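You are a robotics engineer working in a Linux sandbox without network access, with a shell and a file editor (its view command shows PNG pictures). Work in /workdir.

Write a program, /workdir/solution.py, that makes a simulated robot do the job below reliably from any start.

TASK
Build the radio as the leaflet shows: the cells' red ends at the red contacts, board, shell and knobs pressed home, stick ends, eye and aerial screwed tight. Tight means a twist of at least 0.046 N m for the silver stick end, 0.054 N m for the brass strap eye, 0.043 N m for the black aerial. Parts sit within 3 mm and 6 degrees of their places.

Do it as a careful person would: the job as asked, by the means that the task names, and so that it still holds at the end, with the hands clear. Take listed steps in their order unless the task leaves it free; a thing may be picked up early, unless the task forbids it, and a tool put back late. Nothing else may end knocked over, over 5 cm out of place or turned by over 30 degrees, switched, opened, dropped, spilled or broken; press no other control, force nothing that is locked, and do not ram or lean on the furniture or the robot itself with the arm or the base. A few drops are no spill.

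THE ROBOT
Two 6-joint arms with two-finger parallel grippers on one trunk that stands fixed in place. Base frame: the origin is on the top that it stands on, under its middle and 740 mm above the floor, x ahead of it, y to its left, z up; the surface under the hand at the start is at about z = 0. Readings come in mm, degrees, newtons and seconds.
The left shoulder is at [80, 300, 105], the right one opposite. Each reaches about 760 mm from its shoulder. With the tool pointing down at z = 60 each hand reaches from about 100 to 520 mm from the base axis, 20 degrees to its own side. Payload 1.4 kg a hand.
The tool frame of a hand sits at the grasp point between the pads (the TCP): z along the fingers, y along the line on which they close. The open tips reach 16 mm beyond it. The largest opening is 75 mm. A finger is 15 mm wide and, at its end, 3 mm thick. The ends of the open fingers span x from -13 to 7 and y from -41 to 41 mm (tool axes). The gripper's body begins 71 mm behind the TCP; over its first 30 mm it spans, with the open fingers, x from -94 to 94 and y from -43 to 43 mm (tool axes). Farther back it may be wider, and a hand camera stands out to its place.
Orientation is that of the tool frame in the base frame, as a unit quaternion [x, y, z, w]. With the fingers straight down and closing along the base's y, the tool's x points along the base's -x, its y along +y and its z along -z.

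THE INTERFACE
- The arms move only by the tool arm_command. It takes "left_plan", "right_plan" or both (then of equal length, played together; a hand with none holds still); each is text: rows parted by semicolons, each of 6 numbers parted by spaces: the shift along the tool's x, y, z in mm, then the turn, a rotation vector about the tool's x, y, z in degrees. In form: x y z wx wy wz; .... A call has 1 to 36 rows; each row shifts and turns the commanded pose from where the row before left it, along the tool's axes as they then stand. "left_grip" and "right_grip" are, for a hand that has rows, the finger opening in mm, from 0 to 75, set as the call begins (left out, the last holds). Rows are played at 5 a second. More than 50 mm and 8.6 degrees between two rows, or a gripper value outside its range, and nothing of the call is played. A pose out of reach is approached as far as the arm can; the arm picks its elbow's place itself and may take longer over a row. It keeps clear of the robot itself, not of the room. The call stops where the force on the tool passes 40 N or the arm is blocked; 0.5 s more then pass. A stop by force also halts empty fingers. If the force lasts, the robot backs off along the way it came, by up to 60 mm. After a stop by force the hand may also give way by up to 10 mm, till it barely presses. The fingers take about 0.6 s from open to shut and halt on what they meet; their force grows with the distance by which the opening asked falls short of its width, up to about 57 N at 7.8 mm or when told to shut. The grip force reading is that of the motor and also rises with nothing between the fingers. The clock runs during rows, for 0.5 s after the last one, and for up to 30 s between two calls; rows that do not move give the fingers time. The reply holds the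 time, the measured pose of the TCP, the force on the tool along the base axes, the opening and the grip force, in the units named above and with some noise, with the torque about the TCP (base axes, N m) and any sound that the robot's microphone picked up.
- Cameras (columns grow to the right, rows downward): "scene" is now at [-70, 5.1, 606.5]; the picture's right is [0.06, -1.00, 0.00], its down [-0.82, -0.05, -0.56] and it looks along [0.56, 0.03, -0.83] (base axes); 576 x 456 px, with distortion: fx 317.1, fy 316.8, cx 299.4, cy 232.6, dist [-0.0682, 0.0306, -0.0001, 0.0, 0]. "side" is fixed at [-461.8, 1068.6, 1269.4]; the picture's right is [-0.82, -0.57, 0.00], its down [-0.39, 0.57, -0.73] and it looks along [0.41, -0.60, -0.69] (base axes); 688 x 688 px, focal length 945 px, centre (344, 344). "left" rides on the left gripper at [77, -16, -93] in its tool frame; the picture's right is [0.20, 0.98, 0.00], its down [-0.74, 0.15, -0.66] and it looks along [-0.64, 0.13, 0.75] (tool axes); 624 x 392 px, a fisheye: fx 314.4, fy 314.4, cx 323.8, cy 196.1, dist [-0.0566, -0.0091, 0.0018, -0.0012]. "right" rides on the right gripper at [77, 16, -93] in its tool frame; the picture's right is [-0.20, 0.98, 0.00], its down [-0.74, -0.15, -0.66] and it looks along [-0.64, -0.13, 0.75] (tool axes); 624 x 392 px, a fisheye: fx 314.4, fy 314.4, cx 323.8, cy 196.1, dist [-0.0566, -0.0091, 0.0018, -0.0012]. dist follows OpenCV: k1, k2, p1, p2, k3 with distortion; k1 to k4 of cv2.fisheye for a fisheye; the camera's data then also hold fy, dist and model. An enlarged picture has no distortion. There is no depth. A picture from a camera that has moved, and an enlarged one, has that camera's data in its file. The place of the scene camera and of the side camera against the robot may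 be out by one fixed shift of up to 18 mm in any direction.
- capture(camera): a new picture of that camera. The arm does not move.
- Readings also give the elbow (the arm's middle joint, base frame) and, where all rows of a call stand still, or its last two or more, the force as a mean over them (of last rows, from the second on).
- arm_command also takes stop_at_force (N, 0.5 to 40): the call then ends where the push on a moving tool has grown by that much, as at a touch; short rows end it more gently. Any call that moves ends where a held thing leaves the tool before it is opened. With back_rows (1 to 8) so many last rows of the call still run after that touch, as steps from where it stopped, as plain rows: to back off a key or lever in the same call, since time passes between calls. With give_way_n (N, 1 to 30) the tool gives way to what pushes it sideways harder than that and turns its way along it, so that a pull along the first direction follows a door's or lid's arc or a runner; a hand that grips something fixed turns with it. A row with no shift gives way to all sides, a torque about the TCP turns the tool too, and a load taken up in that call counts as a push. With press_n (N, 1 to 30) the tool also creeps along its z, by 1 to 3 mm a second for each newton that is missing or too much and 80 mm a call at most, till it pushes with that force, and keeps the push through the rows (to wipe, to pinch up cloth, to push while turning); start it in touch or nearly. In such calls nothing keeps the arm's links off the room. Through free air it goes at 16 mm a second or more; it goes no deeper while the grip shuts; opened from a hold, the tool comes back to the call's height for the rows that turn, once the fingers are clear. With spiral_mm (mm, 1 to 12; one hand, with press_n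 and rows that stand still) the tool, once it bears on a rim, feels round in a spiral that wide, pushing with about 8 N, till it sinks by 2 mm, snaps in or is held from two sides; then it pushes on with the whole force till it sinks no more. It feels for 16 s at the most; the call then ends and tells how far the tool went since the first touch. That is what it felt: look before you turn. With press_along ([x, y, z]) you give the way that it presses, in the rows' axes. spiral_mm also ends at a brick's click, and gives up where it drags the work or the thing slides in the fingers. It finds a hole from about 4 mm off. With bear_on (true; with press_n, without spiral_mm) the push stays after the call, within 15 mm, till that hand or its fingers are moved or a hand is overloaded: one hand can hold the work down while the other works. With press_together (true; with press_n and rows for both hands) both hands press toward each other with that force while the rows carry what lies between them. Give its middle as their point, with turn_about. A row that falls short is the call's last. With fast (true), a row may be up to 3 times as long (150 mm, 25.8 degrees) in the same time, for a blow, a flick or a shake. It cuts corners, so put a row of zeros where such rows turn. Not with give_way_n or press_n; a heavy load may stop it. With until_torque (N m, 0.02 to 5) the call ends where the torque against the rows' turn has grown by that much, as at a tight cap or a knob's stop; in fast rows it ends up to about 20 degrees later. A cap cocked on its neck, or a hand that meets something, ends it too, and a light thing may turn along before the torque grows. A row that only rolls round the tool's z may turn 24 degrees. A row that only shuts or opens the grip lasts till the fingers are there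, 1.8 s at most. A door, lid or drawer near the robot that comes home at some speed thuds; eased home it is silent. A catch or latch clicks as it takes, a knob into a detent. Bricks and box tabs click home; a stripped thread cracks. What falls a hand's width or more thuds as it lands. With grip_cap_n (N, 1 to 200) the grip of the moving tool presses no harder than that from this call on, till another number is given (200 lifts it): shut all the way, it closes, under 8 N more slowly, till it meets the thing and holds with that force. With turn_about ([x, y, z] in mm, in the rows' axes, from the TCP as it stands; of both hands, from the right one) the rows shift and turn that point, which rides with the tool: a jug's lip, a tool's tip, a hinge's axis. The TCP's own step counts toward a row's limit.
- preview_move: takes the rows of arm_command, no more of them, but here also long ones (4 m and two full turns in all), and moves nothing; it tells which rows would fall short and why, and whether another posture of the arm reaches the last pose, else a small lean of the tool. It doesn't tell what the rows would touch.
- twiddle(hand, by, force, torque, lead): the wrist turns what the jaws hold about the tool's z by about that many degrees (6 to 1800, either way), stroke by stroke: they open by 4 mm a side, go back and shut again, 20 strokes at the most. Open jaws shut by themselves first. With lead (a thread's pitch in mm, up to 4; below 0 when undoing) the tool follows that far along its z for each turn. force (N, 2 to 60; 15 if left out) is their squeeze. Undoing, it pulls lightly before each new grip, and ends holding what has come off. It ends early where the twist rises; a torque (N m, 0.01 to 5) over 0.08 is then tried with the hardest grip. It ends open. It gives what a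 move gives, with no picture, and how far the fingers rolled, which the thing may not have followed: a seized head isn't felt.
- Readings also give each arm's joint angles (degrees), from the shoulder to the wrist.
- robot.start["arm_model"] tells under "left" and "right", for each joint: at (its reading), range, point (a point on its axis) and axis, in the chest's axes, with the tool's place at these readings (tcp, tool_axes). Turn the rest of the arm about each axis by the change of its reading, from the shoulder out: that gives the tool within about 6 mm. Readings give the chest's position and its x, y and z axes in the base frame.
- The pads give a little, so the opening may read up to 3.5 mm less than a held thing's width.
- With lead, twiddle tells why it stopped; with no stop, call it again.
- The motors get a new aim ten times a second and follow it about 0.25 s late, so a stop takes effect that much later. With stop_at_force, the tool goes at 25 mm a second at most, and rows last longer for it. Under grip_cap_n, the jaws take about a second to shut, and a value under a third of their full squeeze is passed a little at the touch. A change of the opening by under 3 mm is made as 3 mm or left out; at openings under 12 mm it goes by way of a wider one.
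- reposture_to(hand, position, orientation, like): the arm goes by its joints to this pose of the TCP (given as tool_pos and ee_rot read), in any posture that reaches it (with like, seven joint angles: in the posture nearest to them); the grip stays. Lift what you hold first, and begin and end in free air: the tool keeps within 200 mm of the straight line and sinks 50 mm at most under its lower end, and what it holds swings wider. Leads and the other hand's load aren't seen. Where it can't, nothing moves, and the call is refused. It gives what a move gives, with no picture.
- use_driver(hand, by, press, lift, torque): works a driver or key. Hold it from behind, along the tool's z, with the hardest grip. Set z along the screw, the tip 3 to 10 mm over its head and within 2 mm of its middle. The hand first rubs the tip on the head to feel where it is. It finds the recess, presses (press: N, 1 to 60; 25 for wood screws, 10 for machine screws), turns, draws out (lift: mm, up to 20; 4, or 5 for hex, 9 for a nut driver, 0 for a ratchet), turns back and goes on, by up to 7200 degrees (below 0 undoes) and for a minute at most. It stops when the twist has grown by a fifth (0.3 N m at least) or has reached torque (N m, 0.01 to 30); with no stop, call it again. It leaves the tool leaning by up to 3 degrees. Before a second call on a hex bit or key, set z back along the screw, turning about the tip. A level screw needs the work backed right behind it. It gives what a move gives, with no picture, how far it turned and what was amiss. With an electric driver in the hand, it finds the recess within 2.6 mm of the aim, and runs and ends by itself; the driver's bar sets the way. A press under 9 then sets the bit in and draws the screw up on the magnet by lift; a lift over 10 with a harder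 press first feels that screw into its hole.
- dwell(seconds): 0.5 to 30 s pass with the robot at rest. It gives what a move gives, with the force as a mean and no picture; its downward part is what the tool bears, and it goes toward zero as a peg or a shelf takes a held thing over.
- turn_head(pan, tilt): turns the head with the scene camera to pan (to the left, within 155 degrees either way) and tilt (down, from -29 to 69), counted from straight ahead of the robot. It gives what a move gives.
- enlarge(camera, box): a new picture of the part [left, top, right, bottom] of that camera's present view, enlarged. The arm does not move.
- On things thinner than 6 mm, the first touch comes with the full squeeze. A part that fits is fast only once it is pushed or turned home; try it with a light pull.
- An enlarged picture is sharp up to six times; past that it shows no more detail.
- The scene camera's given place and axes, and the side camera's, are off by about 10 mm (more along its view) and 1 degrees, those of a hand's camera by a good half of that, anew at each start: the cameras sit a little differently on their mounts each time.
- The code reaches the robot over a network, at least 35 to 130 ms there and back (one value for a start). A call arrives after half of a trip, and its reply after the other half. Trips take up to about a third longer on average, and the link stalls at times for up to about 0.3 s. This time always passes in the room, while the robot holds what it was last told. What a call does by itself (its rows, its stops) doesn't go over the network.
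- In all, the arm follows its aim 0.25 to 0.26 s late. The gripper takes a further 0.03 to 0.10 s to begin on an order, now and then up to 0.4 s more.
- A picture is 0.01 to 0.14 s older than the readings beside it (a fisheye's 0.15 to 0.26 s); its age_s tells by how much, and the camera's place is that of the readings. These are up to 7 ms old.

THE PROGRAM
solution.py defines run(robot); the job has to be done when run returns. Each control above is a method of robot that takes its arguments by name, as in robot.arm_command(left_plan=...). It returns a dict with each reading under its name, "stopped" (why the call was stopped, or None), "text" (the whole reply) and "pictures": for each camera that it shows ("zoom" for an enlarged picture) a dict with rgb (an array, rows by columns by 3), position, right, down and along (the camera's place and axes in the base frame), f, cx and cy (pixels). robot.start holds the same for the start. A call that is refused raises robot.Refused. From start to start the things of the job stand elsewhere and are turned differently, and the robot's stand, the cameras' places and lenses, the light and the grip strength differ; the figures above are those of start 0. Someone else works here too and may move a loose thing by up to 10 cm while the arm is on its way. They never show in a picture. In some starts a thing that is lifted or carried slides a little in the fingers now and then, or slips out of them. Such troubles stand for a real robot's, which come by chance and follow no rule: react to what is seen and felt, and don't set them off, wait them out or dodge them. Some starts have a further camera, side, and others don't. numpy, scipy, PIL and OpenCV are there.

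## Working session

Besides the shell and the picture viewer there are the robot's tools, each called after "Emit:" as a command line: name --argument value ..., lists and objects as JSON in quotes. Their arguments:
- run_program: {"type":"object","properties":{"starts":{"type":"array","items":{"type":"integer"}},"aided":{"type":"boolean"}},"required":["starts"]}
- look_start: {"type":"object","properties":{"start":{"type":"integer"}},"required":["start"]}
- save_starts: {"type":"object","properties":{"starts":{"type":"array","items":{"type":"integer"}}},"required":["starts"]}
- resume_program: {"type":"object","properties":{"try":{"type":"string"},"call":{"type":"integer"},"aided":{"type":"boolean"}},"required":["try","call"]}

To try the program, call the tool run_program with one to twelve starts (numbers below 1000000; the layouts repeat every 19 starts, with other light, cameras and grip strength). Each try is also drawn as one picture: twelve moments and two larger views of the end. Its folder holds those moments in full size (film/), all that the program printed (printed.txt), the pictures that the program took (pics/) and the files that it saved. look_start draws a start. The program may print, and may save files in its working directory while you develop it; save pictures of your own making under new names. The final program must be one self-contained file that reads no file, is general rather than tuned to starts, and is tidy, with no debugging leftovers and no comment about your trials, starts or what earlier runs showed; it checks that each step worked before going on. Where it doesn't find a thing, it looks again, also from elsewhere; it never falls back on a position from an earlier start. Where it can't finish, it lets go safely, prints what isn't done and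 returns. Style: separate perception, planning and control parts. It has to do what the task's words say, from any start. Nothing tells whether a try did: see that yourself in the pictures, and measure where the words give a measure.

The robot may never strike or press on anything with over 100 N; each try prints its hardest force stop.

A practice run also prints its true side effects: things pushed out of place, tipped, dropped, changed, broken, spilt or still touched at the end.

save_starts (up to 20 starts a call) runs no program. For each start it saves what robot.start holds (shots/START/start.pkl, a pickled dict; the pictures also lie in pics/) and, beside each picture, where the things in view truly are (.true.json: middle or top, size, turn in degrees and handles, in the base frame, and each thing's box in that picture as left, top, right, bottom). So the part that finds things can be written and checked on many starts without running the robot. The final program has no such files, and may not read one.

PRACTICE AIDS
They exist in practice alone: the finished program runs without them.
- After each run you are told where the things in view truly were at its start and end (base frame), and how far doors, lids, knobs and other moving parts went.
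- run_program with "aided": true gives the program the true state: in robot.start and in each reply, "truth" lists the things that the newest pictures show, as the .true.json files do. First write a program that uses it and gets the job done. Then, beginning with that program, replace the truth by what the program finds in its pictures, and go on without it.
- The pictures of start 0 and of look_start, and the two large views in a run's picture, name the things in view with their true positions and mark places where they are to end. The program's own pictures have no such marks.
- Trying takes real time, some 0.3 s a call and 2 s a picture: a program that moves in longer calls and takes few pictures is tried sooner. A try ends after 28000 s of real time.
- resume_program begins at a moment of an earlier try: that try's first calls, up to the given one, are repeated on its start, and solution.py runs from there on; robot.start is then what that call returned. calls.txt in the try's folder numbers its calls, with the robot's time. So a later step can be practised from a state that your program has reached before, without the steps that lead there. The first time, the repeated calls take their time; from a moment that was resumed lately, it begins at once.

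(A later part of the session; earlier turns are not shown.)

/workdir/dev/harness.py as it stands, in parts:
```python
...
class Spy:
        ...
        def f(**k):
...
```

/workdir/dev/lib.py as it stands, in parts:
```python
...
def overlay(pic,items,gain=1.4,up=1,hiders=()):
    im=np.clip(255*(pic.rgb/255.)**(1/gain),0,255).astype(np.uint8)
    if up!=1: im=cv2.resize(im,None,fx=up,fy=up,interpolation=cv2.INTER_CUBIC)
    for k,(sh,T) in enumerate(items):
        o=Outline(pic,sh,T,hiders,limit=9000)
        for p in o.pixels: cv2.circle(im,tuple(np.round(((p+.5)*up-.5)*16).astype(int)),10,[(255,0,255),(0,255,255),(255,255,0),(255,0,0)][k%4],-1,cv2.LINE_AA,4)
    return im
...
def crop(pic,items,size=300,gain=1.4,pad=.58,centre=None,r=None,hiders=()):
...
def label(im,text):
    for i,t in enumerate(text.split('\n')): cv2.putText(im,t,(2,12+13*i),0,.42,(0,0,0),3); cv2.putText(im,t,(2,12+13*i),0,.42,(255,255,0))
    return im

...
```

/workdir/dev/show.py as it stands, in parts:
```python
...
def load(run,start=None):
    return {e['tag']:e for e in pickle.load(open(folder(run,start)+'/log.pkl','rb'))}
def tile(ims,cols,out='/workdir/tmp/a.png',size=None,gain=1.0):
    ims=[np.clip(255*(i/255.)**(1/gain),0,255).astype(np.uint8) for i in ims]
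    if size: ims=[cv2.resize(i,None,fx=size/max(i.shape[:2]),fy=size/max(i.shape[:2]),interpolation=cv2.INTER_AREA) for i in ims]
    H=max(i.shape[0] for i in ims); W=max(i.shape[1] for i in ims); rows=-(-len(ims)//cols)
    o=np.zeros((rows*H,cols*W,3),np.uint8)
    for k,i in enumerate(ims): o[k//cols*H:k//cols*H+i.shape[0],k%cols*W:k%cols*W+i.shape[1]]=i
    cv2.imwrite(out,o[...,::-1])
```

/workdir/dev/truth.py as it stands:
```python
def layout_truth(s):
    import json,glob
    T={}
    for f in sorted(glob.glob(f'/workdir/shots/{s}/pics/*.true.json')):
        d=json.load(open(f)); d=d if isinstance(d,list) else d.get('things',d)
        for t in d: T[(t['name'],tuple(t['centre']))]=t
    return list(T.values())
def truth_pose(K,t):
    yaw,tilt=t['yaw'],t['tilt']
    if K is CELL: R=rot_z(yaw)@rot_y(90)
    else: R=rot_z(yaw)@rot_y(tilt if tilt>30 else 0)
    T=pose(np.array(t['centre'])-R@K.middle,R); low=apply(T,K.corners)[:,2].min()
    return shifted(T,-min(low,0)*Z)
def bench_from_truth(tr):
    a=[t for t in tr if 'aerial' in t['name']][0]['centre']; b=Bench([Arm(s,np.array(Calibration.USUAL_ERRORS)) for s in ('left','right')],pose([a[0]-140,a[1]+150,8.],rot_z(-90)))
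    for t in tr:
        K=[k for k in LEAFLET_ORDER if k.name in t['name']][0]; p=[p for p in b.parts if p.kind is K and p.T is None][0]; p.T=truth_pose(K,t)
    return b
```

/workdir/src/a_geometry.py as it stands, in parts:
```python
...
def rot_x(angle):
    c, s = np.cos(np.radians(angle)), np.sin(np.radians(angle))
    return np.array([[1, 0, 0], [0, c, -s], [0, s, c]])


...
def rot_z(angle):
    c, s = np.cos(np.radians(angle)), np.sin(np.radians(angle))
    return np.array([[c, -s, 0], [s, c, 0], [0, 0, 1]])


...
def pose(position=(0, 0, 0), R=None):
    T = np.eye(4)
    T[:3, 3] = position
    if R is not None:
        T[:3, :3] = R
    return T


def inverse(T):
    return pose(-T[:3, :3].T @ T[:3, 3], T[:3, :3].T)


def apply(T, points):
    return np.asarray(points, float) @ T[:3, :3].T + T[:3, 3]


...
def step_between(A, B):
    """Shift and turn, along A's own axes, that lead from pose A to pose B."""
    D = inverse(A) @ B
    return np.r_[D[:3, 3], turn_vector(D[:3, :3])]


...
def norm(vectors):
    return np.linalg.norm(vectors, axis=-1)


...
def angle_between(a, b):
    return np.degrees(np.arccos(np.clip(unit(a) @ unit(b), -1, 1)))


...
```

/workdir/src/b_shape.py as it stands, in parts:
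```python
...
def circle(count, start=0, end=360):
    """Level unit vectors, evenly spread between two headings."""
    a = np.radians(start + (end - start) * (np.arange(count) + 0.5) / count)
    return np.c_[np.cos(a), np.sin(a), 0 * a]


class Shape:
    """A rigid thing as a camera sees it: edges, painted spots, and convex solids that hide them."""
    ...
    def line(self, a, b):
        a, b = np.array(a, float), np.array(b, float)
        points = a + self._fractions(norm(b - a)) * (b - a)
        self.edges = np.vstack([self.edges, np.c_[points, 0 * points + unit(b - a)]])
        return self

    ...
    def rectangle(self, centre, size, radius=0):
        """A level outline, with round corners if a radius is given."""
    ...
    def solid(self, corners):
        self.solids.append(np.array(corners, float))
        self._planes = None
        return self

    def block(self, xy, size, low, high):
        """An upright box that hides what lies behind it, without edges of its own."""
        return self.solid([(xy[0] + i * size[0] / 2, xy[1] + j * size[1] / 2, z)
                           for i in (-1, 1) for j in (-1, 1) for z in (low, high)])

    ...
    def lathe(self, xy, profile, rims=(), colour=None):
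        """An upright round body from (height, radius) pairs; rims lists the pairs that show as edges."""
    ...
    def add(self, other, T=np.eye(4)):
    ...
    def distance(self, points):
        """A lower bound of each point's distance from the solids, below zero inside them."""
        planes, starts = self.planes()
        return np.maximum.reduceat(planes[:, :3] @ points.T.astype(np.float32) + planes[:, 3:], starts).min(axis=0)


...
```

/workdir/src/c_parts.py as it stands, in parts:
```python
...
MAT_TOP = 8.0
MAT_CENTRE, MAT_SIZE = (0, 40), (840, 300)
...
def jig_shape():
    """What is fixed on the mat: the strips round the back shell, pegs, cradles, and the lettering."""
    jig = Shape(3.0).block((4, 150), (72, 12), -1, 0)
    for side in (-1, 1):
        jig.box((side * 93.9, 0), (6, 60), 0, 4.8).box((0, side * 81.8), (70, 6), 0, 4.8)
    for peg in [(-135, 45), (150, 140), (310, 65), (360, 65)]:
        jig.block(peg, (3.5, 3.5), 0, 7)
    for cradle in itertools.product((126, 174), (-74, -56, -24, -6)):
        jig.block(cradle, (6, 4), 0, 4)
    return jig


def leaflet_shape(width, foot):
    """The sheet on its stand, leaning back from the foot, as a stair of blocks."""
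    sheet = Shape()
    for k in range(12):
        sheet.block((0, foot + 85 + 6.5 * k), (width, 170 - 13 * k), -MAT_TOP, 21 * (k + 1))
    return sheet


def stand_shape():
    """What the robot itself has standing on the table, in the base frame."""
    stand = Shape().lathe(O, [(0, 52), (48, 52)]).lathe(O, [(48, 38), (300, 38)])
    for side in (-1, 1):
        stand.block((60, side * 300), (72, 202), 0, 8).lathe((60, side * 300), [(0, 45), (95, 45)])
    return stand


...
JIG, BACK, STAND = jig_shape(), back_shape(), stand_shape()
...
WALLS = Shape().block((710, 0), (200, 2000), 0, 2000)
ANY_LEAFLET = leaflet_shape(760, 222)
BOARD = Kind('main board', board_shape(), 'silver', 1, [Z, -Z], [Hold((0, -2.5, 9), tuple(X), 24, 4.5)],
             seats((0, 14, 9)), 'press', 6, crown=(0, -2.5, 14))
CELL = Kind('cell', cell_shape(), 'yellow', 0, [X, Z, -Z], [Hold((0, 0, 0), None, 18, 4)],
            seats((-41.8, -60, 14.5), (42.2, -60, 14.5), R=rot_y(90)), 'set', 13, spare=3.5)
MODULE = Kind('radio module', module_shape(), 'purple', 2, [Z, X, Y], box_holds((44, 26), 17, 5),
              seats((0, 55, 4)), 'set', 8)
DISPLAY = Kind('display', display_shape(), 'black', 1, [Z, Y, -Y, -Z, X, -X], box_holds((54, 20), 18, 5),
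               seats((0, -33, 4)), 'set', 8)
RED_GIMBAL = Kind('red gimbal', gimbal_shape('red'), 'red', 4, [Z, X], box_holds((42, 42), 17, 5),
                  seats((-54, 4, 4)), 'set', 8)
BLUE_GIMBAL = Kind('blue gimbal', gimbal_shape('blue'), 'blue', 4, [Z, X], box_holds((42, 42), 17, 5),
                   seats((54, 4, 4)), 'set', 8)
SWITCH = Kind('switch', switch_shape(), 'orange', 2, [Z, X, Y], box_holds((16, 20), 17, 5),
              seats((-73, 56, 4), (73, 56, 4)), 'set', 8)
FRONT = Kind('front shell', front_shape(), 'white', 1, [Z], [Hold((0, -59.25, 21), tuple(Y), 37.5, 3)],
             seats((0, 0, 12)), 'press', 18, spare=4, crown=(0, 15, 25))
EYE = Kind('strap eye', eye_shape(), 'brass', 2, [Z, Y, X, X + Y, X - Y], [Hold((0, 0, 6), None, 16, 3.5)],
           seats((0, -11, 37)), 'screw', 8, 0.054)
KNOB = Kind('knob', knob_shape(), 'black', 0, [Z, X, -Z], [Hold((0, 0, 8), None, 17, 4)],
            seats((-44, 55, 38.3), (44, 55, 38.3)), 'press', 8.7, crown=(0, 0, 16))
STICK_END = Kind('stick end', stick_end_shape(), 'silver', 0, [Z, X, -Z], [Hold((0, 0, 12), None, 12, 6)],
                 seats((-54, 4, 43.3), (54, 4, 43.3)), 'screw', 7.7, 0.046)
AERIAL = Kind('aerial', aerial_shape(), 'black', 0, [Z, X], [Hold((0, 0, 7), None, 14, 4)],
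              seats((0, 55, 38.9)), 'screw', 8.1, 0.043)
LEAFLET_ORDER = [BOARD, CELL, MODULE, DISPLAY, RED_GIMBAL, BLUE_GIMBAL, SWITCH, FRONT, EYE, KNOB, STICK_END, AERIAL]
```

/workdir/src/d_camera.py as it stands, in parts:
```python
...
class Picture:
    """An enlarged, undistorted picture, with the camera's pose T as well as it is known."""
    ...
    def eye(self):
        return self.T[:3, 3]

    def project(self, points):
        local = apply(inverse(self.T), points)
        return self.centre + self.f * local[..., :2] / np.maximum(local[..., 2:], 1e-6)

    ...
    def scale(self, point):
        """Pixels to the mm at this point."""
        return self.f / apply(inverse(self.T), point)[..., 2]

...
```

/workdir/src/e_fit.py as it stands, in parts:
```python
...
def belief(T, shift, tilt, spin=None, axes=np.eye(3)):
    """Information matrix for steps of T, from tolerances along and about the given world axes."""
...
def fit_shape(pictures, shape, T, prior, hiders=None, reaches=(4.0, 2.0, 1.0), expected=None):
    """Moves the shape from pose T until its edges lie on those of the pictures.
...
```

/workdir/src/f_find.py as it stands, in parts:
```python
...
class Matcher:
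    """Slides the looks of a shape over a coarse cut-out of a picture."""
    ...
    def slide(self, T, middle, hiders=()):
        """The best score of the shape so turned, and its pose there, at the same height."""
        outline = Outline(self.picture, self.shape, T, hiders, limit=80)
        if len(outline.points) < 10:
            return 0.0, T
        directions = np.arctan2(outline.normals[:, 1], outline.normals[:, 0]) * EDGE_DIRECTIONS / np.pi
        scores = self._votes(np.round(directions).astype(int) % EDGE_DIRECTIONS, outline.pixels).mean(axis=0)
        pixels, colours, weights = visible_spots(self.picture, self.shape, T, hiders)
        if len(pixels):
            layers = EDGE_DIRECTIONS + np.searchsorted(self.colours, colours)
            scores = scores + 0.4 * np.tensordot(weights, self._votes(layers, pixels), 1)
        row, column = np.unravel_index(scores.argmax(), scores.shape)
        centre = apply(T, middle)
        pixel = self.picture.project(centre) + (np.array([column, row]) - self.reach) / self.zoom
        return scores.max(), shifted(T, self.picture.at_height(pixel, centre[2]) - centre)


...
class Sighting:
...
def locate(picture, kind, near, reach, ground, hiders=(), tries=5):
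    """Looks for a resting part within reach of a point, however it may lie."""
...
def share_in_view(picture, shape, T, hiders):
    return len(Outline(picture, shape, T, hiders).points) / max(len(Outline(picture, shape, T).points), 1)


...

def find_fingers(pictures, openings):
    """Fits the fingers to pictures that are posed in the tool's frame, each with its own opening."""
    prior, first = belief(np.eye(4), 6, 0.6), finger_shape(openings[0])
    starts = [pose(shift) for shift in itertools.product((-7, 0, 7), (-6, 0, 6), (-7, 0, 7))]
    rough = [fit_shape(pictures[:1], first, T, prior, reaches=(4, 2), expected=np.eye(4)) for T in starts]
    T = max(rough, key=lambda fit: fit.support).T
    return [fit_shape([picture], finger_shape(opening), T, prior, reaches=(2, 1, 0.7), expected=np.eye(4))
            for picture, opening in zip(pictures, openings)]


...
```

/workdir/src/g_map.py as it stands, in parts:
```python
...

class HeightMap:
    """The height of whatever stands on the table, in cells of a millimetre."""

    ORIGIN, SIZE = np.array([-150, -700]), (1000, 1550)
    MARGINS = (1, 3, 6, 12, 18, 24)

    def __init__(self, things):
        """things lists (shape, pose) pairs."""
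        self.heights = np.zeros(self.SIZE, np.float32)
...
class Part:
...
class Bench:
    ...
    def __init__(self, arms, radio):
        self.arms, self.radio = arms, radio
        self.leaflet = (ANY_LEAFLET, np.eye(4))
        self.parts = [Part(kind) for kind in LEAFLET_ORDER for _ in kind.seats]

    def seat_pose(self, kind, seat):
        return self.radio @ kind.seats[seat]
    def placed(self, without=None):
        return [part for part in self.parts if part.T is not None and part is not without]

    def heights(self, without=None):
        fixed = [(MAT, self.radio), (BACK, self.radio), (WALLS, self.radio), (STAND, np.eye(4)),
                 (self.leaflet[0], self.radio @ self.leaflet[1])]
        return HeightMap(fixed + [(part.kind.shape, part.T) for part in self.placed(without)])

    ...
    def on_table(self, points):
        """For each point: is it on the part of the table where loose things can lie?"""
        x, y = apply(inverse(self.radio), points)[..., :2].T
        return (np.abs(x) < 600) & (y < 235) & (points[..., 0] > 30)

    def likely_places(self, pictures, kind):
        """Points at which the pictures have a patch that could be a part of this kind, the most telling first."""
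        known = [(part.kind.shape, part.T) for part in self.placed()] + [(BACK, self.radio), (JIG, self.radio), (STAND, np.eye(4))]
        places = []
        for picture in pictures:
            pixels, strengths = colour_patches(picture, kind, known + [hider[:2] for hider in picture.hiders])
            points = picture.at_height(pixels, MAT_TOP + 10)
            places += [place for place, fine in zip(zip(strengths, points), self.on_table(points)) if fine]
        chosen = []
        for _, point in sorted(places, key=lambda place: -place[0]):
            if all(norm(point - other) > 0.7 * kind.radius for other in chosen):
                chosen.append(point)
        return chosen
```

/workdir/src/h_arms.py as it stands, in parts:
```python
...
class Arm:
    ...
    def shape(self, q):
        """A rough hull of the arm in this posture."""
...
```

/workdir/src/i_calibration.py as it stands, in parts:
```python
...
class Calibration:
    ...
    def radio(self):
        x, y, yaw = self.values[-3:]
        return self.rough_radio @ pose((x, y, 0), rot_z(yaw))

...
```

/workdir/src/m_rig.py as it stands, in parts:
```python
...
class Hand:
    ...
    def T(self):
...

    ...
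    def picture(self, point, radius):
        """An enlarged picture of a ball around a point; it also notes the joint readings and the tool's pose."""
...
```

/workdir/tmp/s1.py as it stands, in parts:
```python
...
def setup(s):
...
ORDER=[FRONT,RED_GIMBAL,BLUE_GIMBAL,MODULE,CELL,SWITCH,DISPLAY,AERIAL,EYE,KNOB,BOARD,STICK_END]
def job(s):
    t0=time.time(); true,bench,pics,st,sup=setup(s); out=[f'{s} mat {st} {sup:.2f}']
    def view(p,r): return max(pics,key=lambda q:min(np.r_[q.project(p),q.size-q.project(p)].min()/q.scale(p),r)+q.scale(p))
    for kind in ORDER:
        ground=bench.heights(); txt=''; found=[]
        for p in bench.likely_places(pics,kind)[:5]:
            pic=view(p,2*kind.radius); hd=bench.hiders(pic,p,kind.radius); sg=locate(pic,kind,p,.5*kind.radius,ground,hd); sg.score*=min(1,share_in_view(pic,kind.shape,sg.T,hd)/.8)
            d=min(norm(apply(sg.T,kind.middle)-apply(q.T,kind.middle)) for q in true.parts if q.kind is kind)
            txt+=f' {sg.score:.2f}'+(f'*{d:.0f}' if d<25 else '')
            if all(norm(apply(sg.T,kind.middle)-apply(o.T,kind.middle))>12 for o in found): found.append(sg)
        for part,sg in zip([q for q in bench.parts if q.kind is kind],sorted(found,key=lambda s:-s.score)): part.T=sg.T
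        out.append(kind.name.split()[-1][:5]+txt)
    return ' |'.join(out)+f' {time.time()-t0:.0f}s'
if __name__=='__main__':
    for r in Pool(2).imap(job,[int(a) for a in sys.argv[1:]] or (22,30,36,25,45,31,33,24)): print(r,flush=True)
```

View /workdir/tmp/a.png

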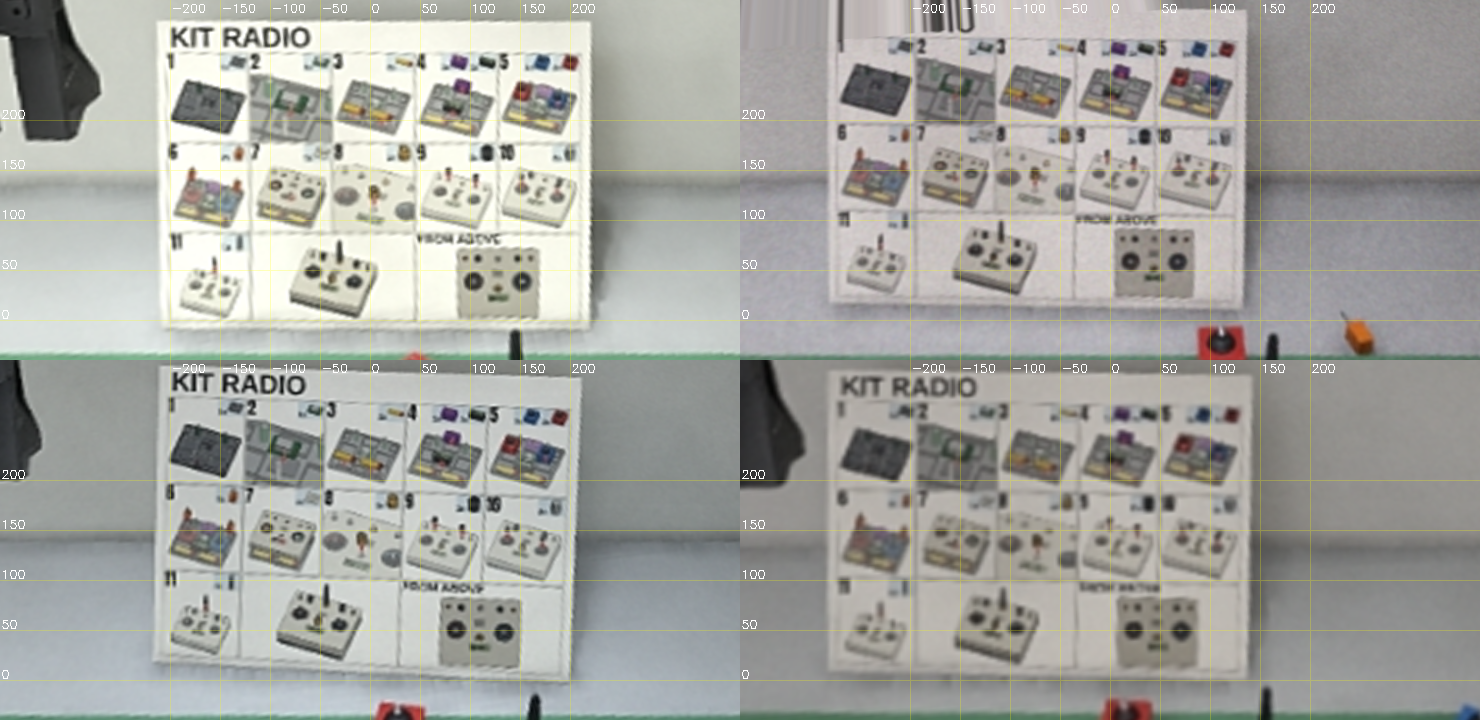

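```bash
cd /workdir; export PYTHONPATH=$PYTHONPATH:/workdir/dev OMP_NUM_THREADS=1 OPENBLAS_NUM_THREADS=1; python - <<'E'
s=open('/workdir/src/c_parts.py').read()
a=s.index('def leaflet_shape'); b=s.index('def stand_shape')
s=s[:a]+'''def leaflet_shape(width):
    """The sheet with its panels, leaning back from the middle of its foot; its stand as a stair of blocks."""
    sheet, stand = Shape(3.0).rectangle([0, 148.5, 0], (420, 297)), Shape(3.0)
    for y in (8, 94, 181, 267):
        sheet.line((-202, y, 0), (202, y, 0))
    for x, low in [(-202, 8), (-121, 8), (-40, 94), (40, 8), (121, 94), (202, 8)]:
        sheet.line((x, low, 0), (x, 267, 0))
    for k in range(12):
        stand.block((0, 85 + 6.5 * k), (width, 176 - 13 * k), 0, 21 * (k + 1))
    return Shape(3.0).add(sheet, pose(R=rot_x(58))), stand


'''+s[b:]
s=s.replace("ANY_LEAFLET = leaflet_shape(760, 222)\n","LEAFLET, LEAFLET_STAND = leaflet_shape(430)\nLEAFLET_PLACE = pose((0, 222, -MAT_TOP))  # it stands no nearer than this\n")
open('/workdir/src/c_parts.py','w').write(s)
s=open('/workdir/src/g_map.py').read()
s=s.replace("self.leaflet = (ANY_LEAFLET, np.eye(4))","self.leaflet = (leaflet_shape(760)[1], radio @ LEAFLET_PLACE)  # until it is found, wherever it might stand")
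s=s.replace('''(STAND, np.eye(4)),
                 (self.leaflet[0], self.radio @ self.leaflet[1])]''','''(STAND, np.eye(4)), self.leaflet]''')
s=s.replace("(JIG, self.radio), (STAND, np.eye(4))]","(JIG, self.radio), self.leaflet]").replace("(y < 235)","(y < 330)")
open('/workdir/src/g_map.py','w').write(s)
s=open('/workdir/src/f_find.py').read()
s=s.replace('''def find_fingers(''','''def find_leaflet(picture, guess):
    matcher = Matcher(picture, LEAFLET, apply(guess, (0, 80, 125)), 150, 180)
    matches = sorted((matcher.slide(guess @ pose(R=rot_z(yaw)), (0, 80, 125)) for yaw in range(-8, 9, 2)), key=lambda m: -m[0])
    fits = [fit_shape([picture], LEAFLET, T, belief(T, (20, 20, 2), 1, 3), reaches=(14, 7, 4)) for _, T in matches[:3]]
    return max(fits, key=lambda fit: fit.support)


def find_fingers(''')
s=s.replace("        if len(pixels):\n            layers","        if len(pixels):\n            layers")
open('/workdir/src/f_find.py','w').write(s)
E
cat > tmp/s4.py <<'E'
__name__='x'
exec(open('/workdir/tmp/s1.py').read())
def widepic(s,cam):
    L=load(9,s); d=L['scene']['pic']
    K=np.array([[d['f'],0,d['cx']],[0,d.get('fy',d['f']),d['cy']],[0,0,1]]); K2=K*[[2],[2],[1]]; K2[1,1]=K2[0,0]
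    m=cv2.initUndistortRectifyMap(K,np.array(d['dist']),None,K2,(1152,912),cv2.CV_32FC1)
    return Picture(dict(rgb=cv2.remap(d['rgb'],*m,cv2.INTER_CUBIC),f=K2[0,0],cx=K2[0,2],cy=K2[1,2]),cam)
ims=[]; out={}
for s in (22,30,36,25,45,31,33,24):
    true,bench,pics,st,sup=setup(s); w=widepic(s,pics[0].T); t=time.time(); f=find_leaflet(w,bench.radio@pose((0,243,-8))); out[s]=f.T
    print(s,round(f.support,2),step_between(bench.radio,f.T),round(time.time()-t,1)); ims.append(overlay(w,[(LEAFLET,f.T)],1)[:450,300:1000])
pickle.dump(out,open('tmp/leaf.pkl','wb')); tile(ims,4,size=450)
E
python tmp/s4.py
```

```text
22 0.5 [ 16.28 236.06   5.39   0.38  -0.42  -5.27] 0.1
30 0.53 [  9.4  222.04   3.26   0.99   0.08  -0.01] 0.2
36 0.45 [-72.34 240.67   3.26   1.49  -0.16  -1.97] 0.1
25 0.56 [-11.51 246.18   2.89   1.23   0.14  -3.56] 0.2
45 0.5 [ -3.03 255.47   3.67   1.23  -1.26  -2.93] 0.2
31 0.47 [-76.11 253.48   3.16   0.87  -0.05  -1.18] 0.2
33 0.49 [-14.87 240.85   3.52   0.92   0.03  -4.06] 0.1
24 0.39 [-119.07  223.65    1.38    0.7    -0.32   -0.25] 0.2
```

View /workdir/tmp/a.png

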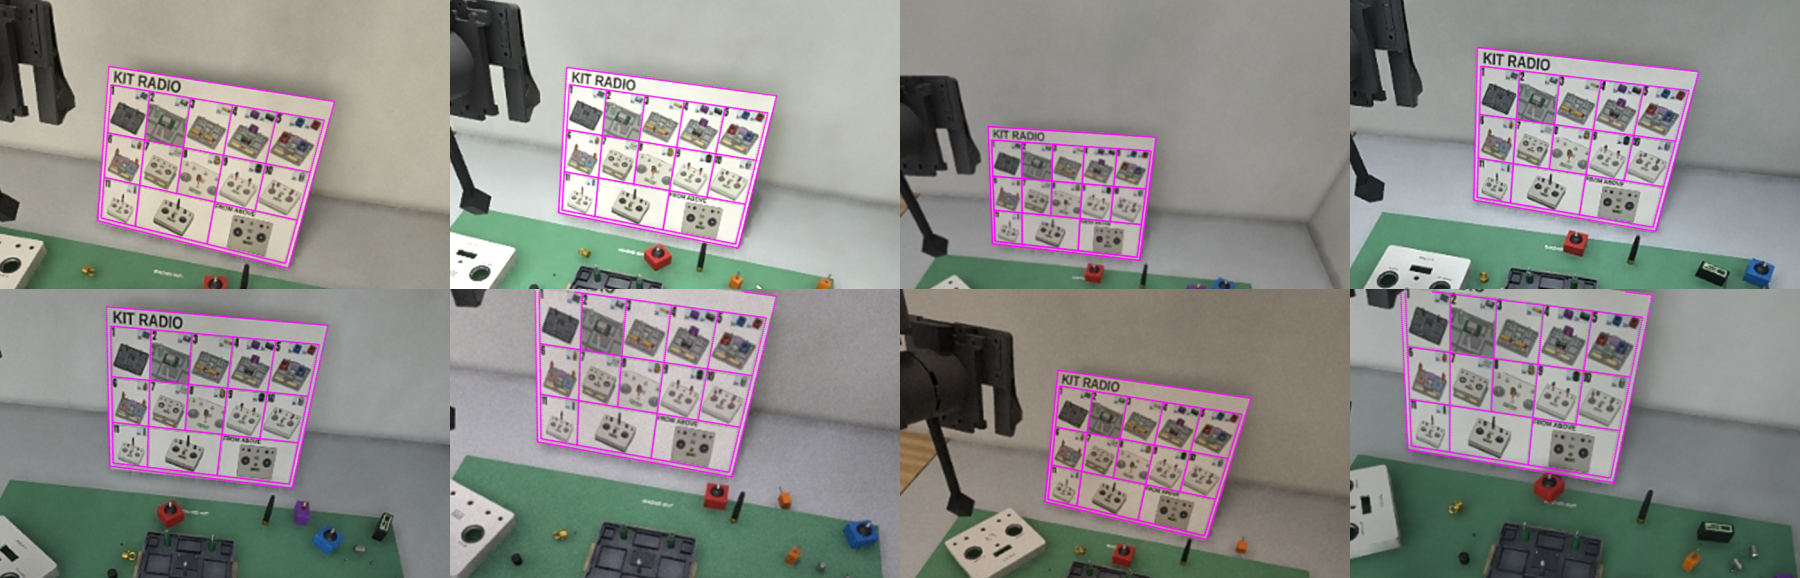

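```bash
cd /workdir; export PYTHONPATH=$PYTHONPATH:/workdir/dev OMP_NUM_THREADS=1 OPENBLAS_NUM_THREADS=1; python - <<'E'
s=open('/workdir/src/c_parts.py').read()
s=s.replace("stand = Shape().lathe(O, [(0, 52), (48, 52)]).lathe(O, [(48, 38), (300, 38)])","stand = Shape().lathe(O, [(0, 52), (48, 52)]).solid(np.vstack([48 * Z + 38 * circle(8), (-70, 0, 400) + 25 * circle(8)]))")
s=s.replace('''    for cradle in''','''    for corner in itertools.product((-0.5, 0.5), repeat=2):
        jig.block(MAT_CENTRE + np.multiply(corner, np.subtract(MAT_SIZE, 6)), (6, 6), -MAT_TOP, 0)
    for cradle in''').replace("What is fixed on the mat: the strips round the back shell, pegs, cradles, and the lettering.","The fixed marks of the mat: lettering, the strips round the back shell, pegs, corners and cradles.")
s=s.replace("LEAFLET_ORDER =","SEARCH_ORDER = [FRONT, RED_GIMBAL, BLUE_GIMBAL, MODULE, CELL, SWITCH, DISPLAY, KNOB, AERIAL, EYE, BOARD, STICK_END]\nLEAFLET_ORDER =")
open('/workdir/src/c_parts.py','w').write(s)
s=open('/workdir/src/g_map.py').read()
s=s.replace('''        known = [(part.kind.shape, part.T) for part in self.placed()] + [(BACK, self.radio), (JIG, self.radio), self.leaflet]
''','''        known = [(BACK, self.radio), (JIG, self.radio), (STAND, np.eye(4)), self.leaflet]
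        known += [(part.kind.shape, part.T) for part in self.placed()]
''')
s+='''
    def sight(self, picture, part, near, reach):
        """The best reading of a picture as this part, resting within reach of a point."""
        kind, ground = part.kind, self.heights(without=part)
        hiders = self.hiders(picture, near, kind.radius, without=part)
        sighting = locate(picture, kind, near, reach, ground, hiders)
        sighting.score *= min(1, share_in_view(picture, kind.shape, sighting.T, hiders) / 0.7)
        return sighting

    def search(self, view, overviews):
        """Finds the parts whose places are unknown. view(point, radius) takes a closer picture."""
        tried = {}
        for count, least in ((2, CLEARLY_SEEN), (5, CLEARLY_SEEN), (8, FOUND)):
            for part in sorted(self.lost(), key=lambda part: SEARCH_ORDER.index(part.kind)):
                kind, best = part.kind, Sighting(None, least)
                for point in self.likely_places(overviews, kind)[:count]:
                    key = (kind, *np.round(point))
                    if key not in tried:
                        tried[key] = self.sight(view(point, 2 * kind.radius + 15), part, point, kind.radius / 2)
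                    if tried[key].score > best.score and self.has_room(kind, tried[key].T):
                        best = tried[key]
                    if best.score > CLEARLY_SEEN:
                        break
                part.T, part.sure = best.T, False

    def lost(self):
        return [part for part in self.parts if part.T is None]

    def has_room(self, kind, T):
        """Can a part of this kind be at pose T, where no other is and where it has not been missed before?"""
        centre = apply(T, kind.middle)
        if any(missed is kind and norm(point - centre) < 12 for missed, point in self.misses):
            return False
        return all(part.kind.shape.distance(apply(inverse(part.T), centre[None]))[0] > 3 for part in self.placed())
'''
s=s.replace("        self.parts = [Part(kind) for kind in LEAFLET_ORDER for _ in kind.seats]\n","        self.parts = [Part(kind) for kind in LEAFLET_ORDER for _ in kind.seats]\n        self.misses = []  # (kind, point) wherever a close look has not found what was expected\n")
s=s.replace("class HeightMap:","CLEARLY_SEEN, FOUND = 0.62, 0.38  # scores of a sighting\n\n\nclass HeightMap:")
open('/workdir/src/g_map.py','w').write(s)
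s=open('/workdir/tmp/s1.py').read()
a=s.index('ORDER=['); b=s.index("if __name__")
s=s[:a]+'''def job(s):
    t0=time.time(); true,bench,pics,st,sup=setup(s); out=[f'{s}']; n=[0]
    bench.leaflet=(LEAFLET_STAND,pickle.load(open('tmp/leaf.pkl','rb'))[s])
    def view(p,r): n[0]+=1; return max(pics,key=lambda q:min(np.r_[q.project(p),q.size-q.project(p)].min()/q.scale(p),r)+q.scale(p))
    bench.search(view,pics); ims=[]
    for part in bench.parts:
        kind=part.kind
        if part.T is None: out.append(kind.name+' MISSING'); continue
        c=apply(part.T,kind.middle); q=min([q for q in true.parts if q.kind is kind],key=lambda q:norm(c-apply(q.T,kind.middle))); d=norm(c-apply(q.T,kind.middle)); tilt=angle_between(part.T[:3,2],q.T[:3,2])
        if d>3 or tilt>20: out.append(f'{kind.name} {d:.0f} {tilt:.0f}'); ims.append(label(crop(view(c,30),[(kind.shape,part.T)],200,centre=c,r=kind.radius*1.5+5),f'{s} {d:.0f} {tilt:.0f}'))
    return ' | '.join(out)+f' {n} {time.time()-t0:.0f}s',ims
if __name__=='__main__':
    I=[]
    for r,ims in Pool(2).imap(job,[int(a) for a in sys.argv[1:]] or (22,30,36,25,45,31,33,24)): print(r,flush=True); I+=ims
    tile(I,8)
'''
open('/workdir/tmp/s1.py','w').write(s)
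E
python tmp/s1.py
```

```text
22 | switch 29 3 | strap eye 1 88 | stick end 5 97 | stick end 1 56 [51] 43s
30 | cell 19 0 | strap eye 0 90 | knob 1 90 | stick end 0 71 | stick end 3 73 [43] 43s
36 | strap eye 273 90 | stick end 30 9 [43] 37s
25 | cell 17 1 | strap eye 274 90 | knob 0 89 | stick end 2 91 | stick end 1 75 [48] 39s
45 | switch 0 33 | strap eye 0 89 | stick end 0 91 | stick end 0 91 [38] 37s
31 | main board 8 180 | switch 1 91 | strap eye 1 85 | knob 0 89 | stick end 117 54 [47] 49s
33 | radio module 13 104 | switch 1 48 | strap eye 1 90 | stick end 1 83 | stick end 1 89 [53] 55s
24 | strap eye 0 92 | knob 0 89 | stick end 1 91 | stick end 0 96 [59] 45s
```

View /workdir/tmp/a.png

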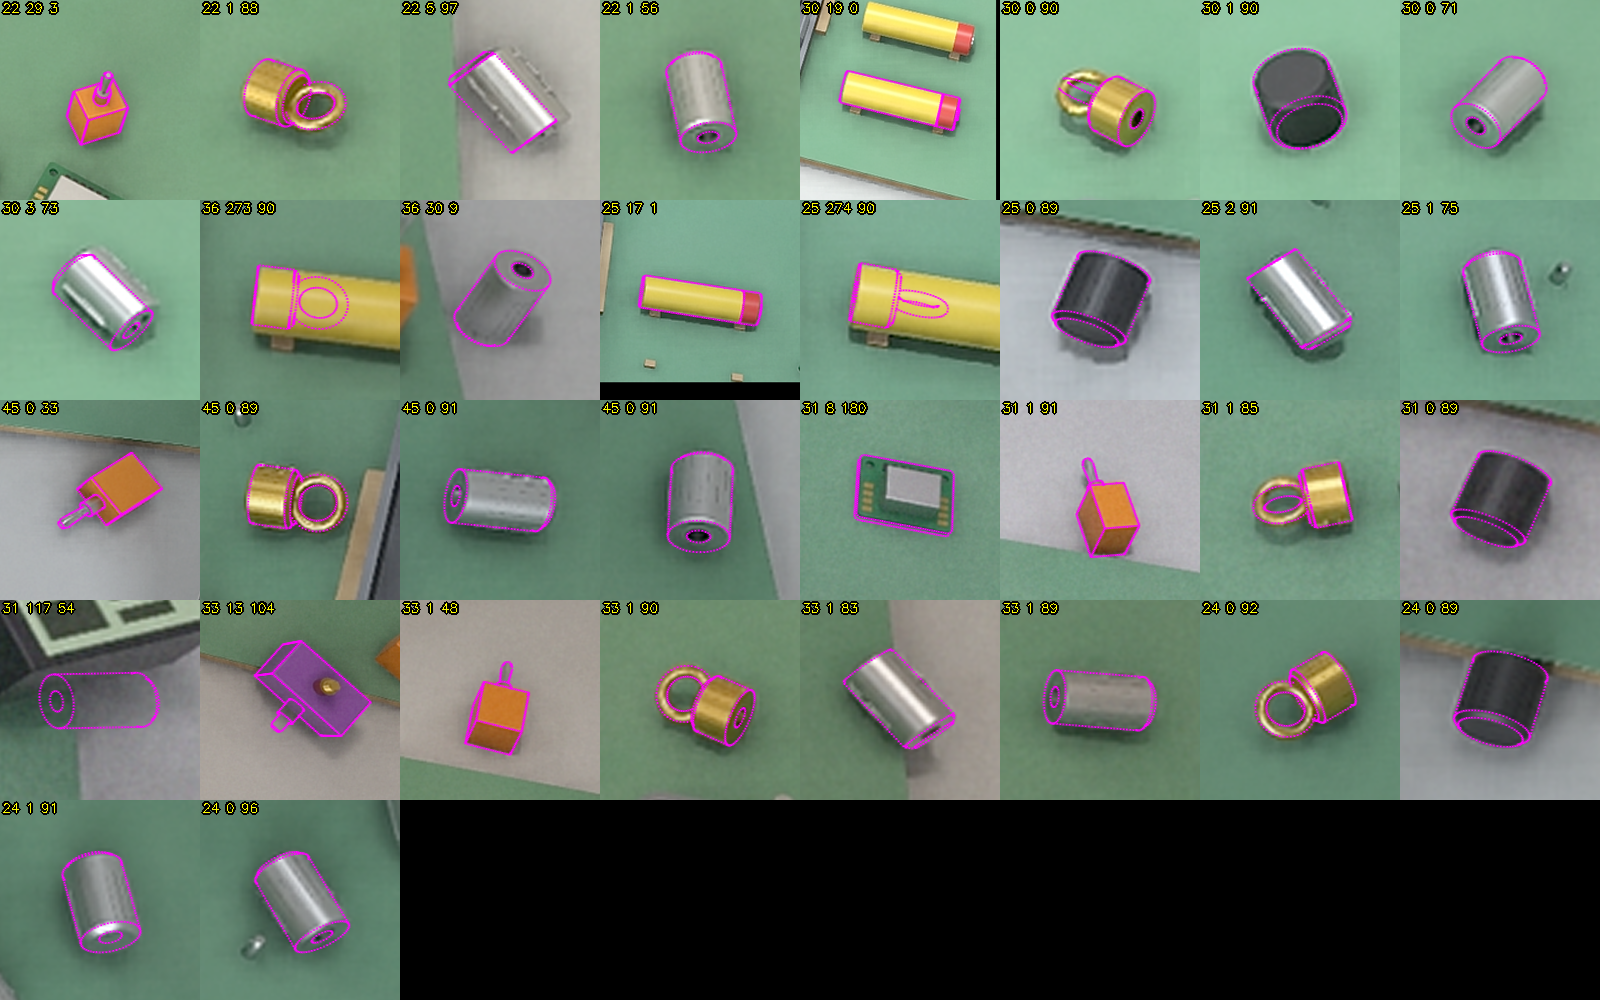

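```bash
cd /workdir; wc -l src/*.py dev/*.py
```

```text
   113 src/a_geometry.py
   166 src/b_shape.py
   252 src/c_parts.py
    77 src/d_camera.py
   119 src/e_fit.py
   309 src/f_find.py
   142 src/g_map.py
   106 src/h_arms.py
    86 src/i_calibration.py
   401 src/k_plan.py
   198 src/m_rig.py
   364 src/n_skills.py
    28 src/o_job.py
    11 dev/aid.py
     9 dev/build.py
    23 dev/cam.py
    28 dev/e1.py
    45 dev/e2.py
    19 dev/e3.py
    33 dev/e4.py
    20 dev/e5.py
    45 dev/exp_base.py
    50 dev/fake.py
    71 dev/harness.py
    56 dev/hooks.py
    38 dev/kin.py
    80 dev/lib.py
    11 dev/lk.py
    56 dev/pm.py
    11 dev/show.py
    18 dev/truth.py
    16 dev/views.py
    18 dev/x1.py
    19 dev/x2.py
    15 dev/x3.py
    36 dev/x4.py
    27 dev/x5.py
  3116 total
```

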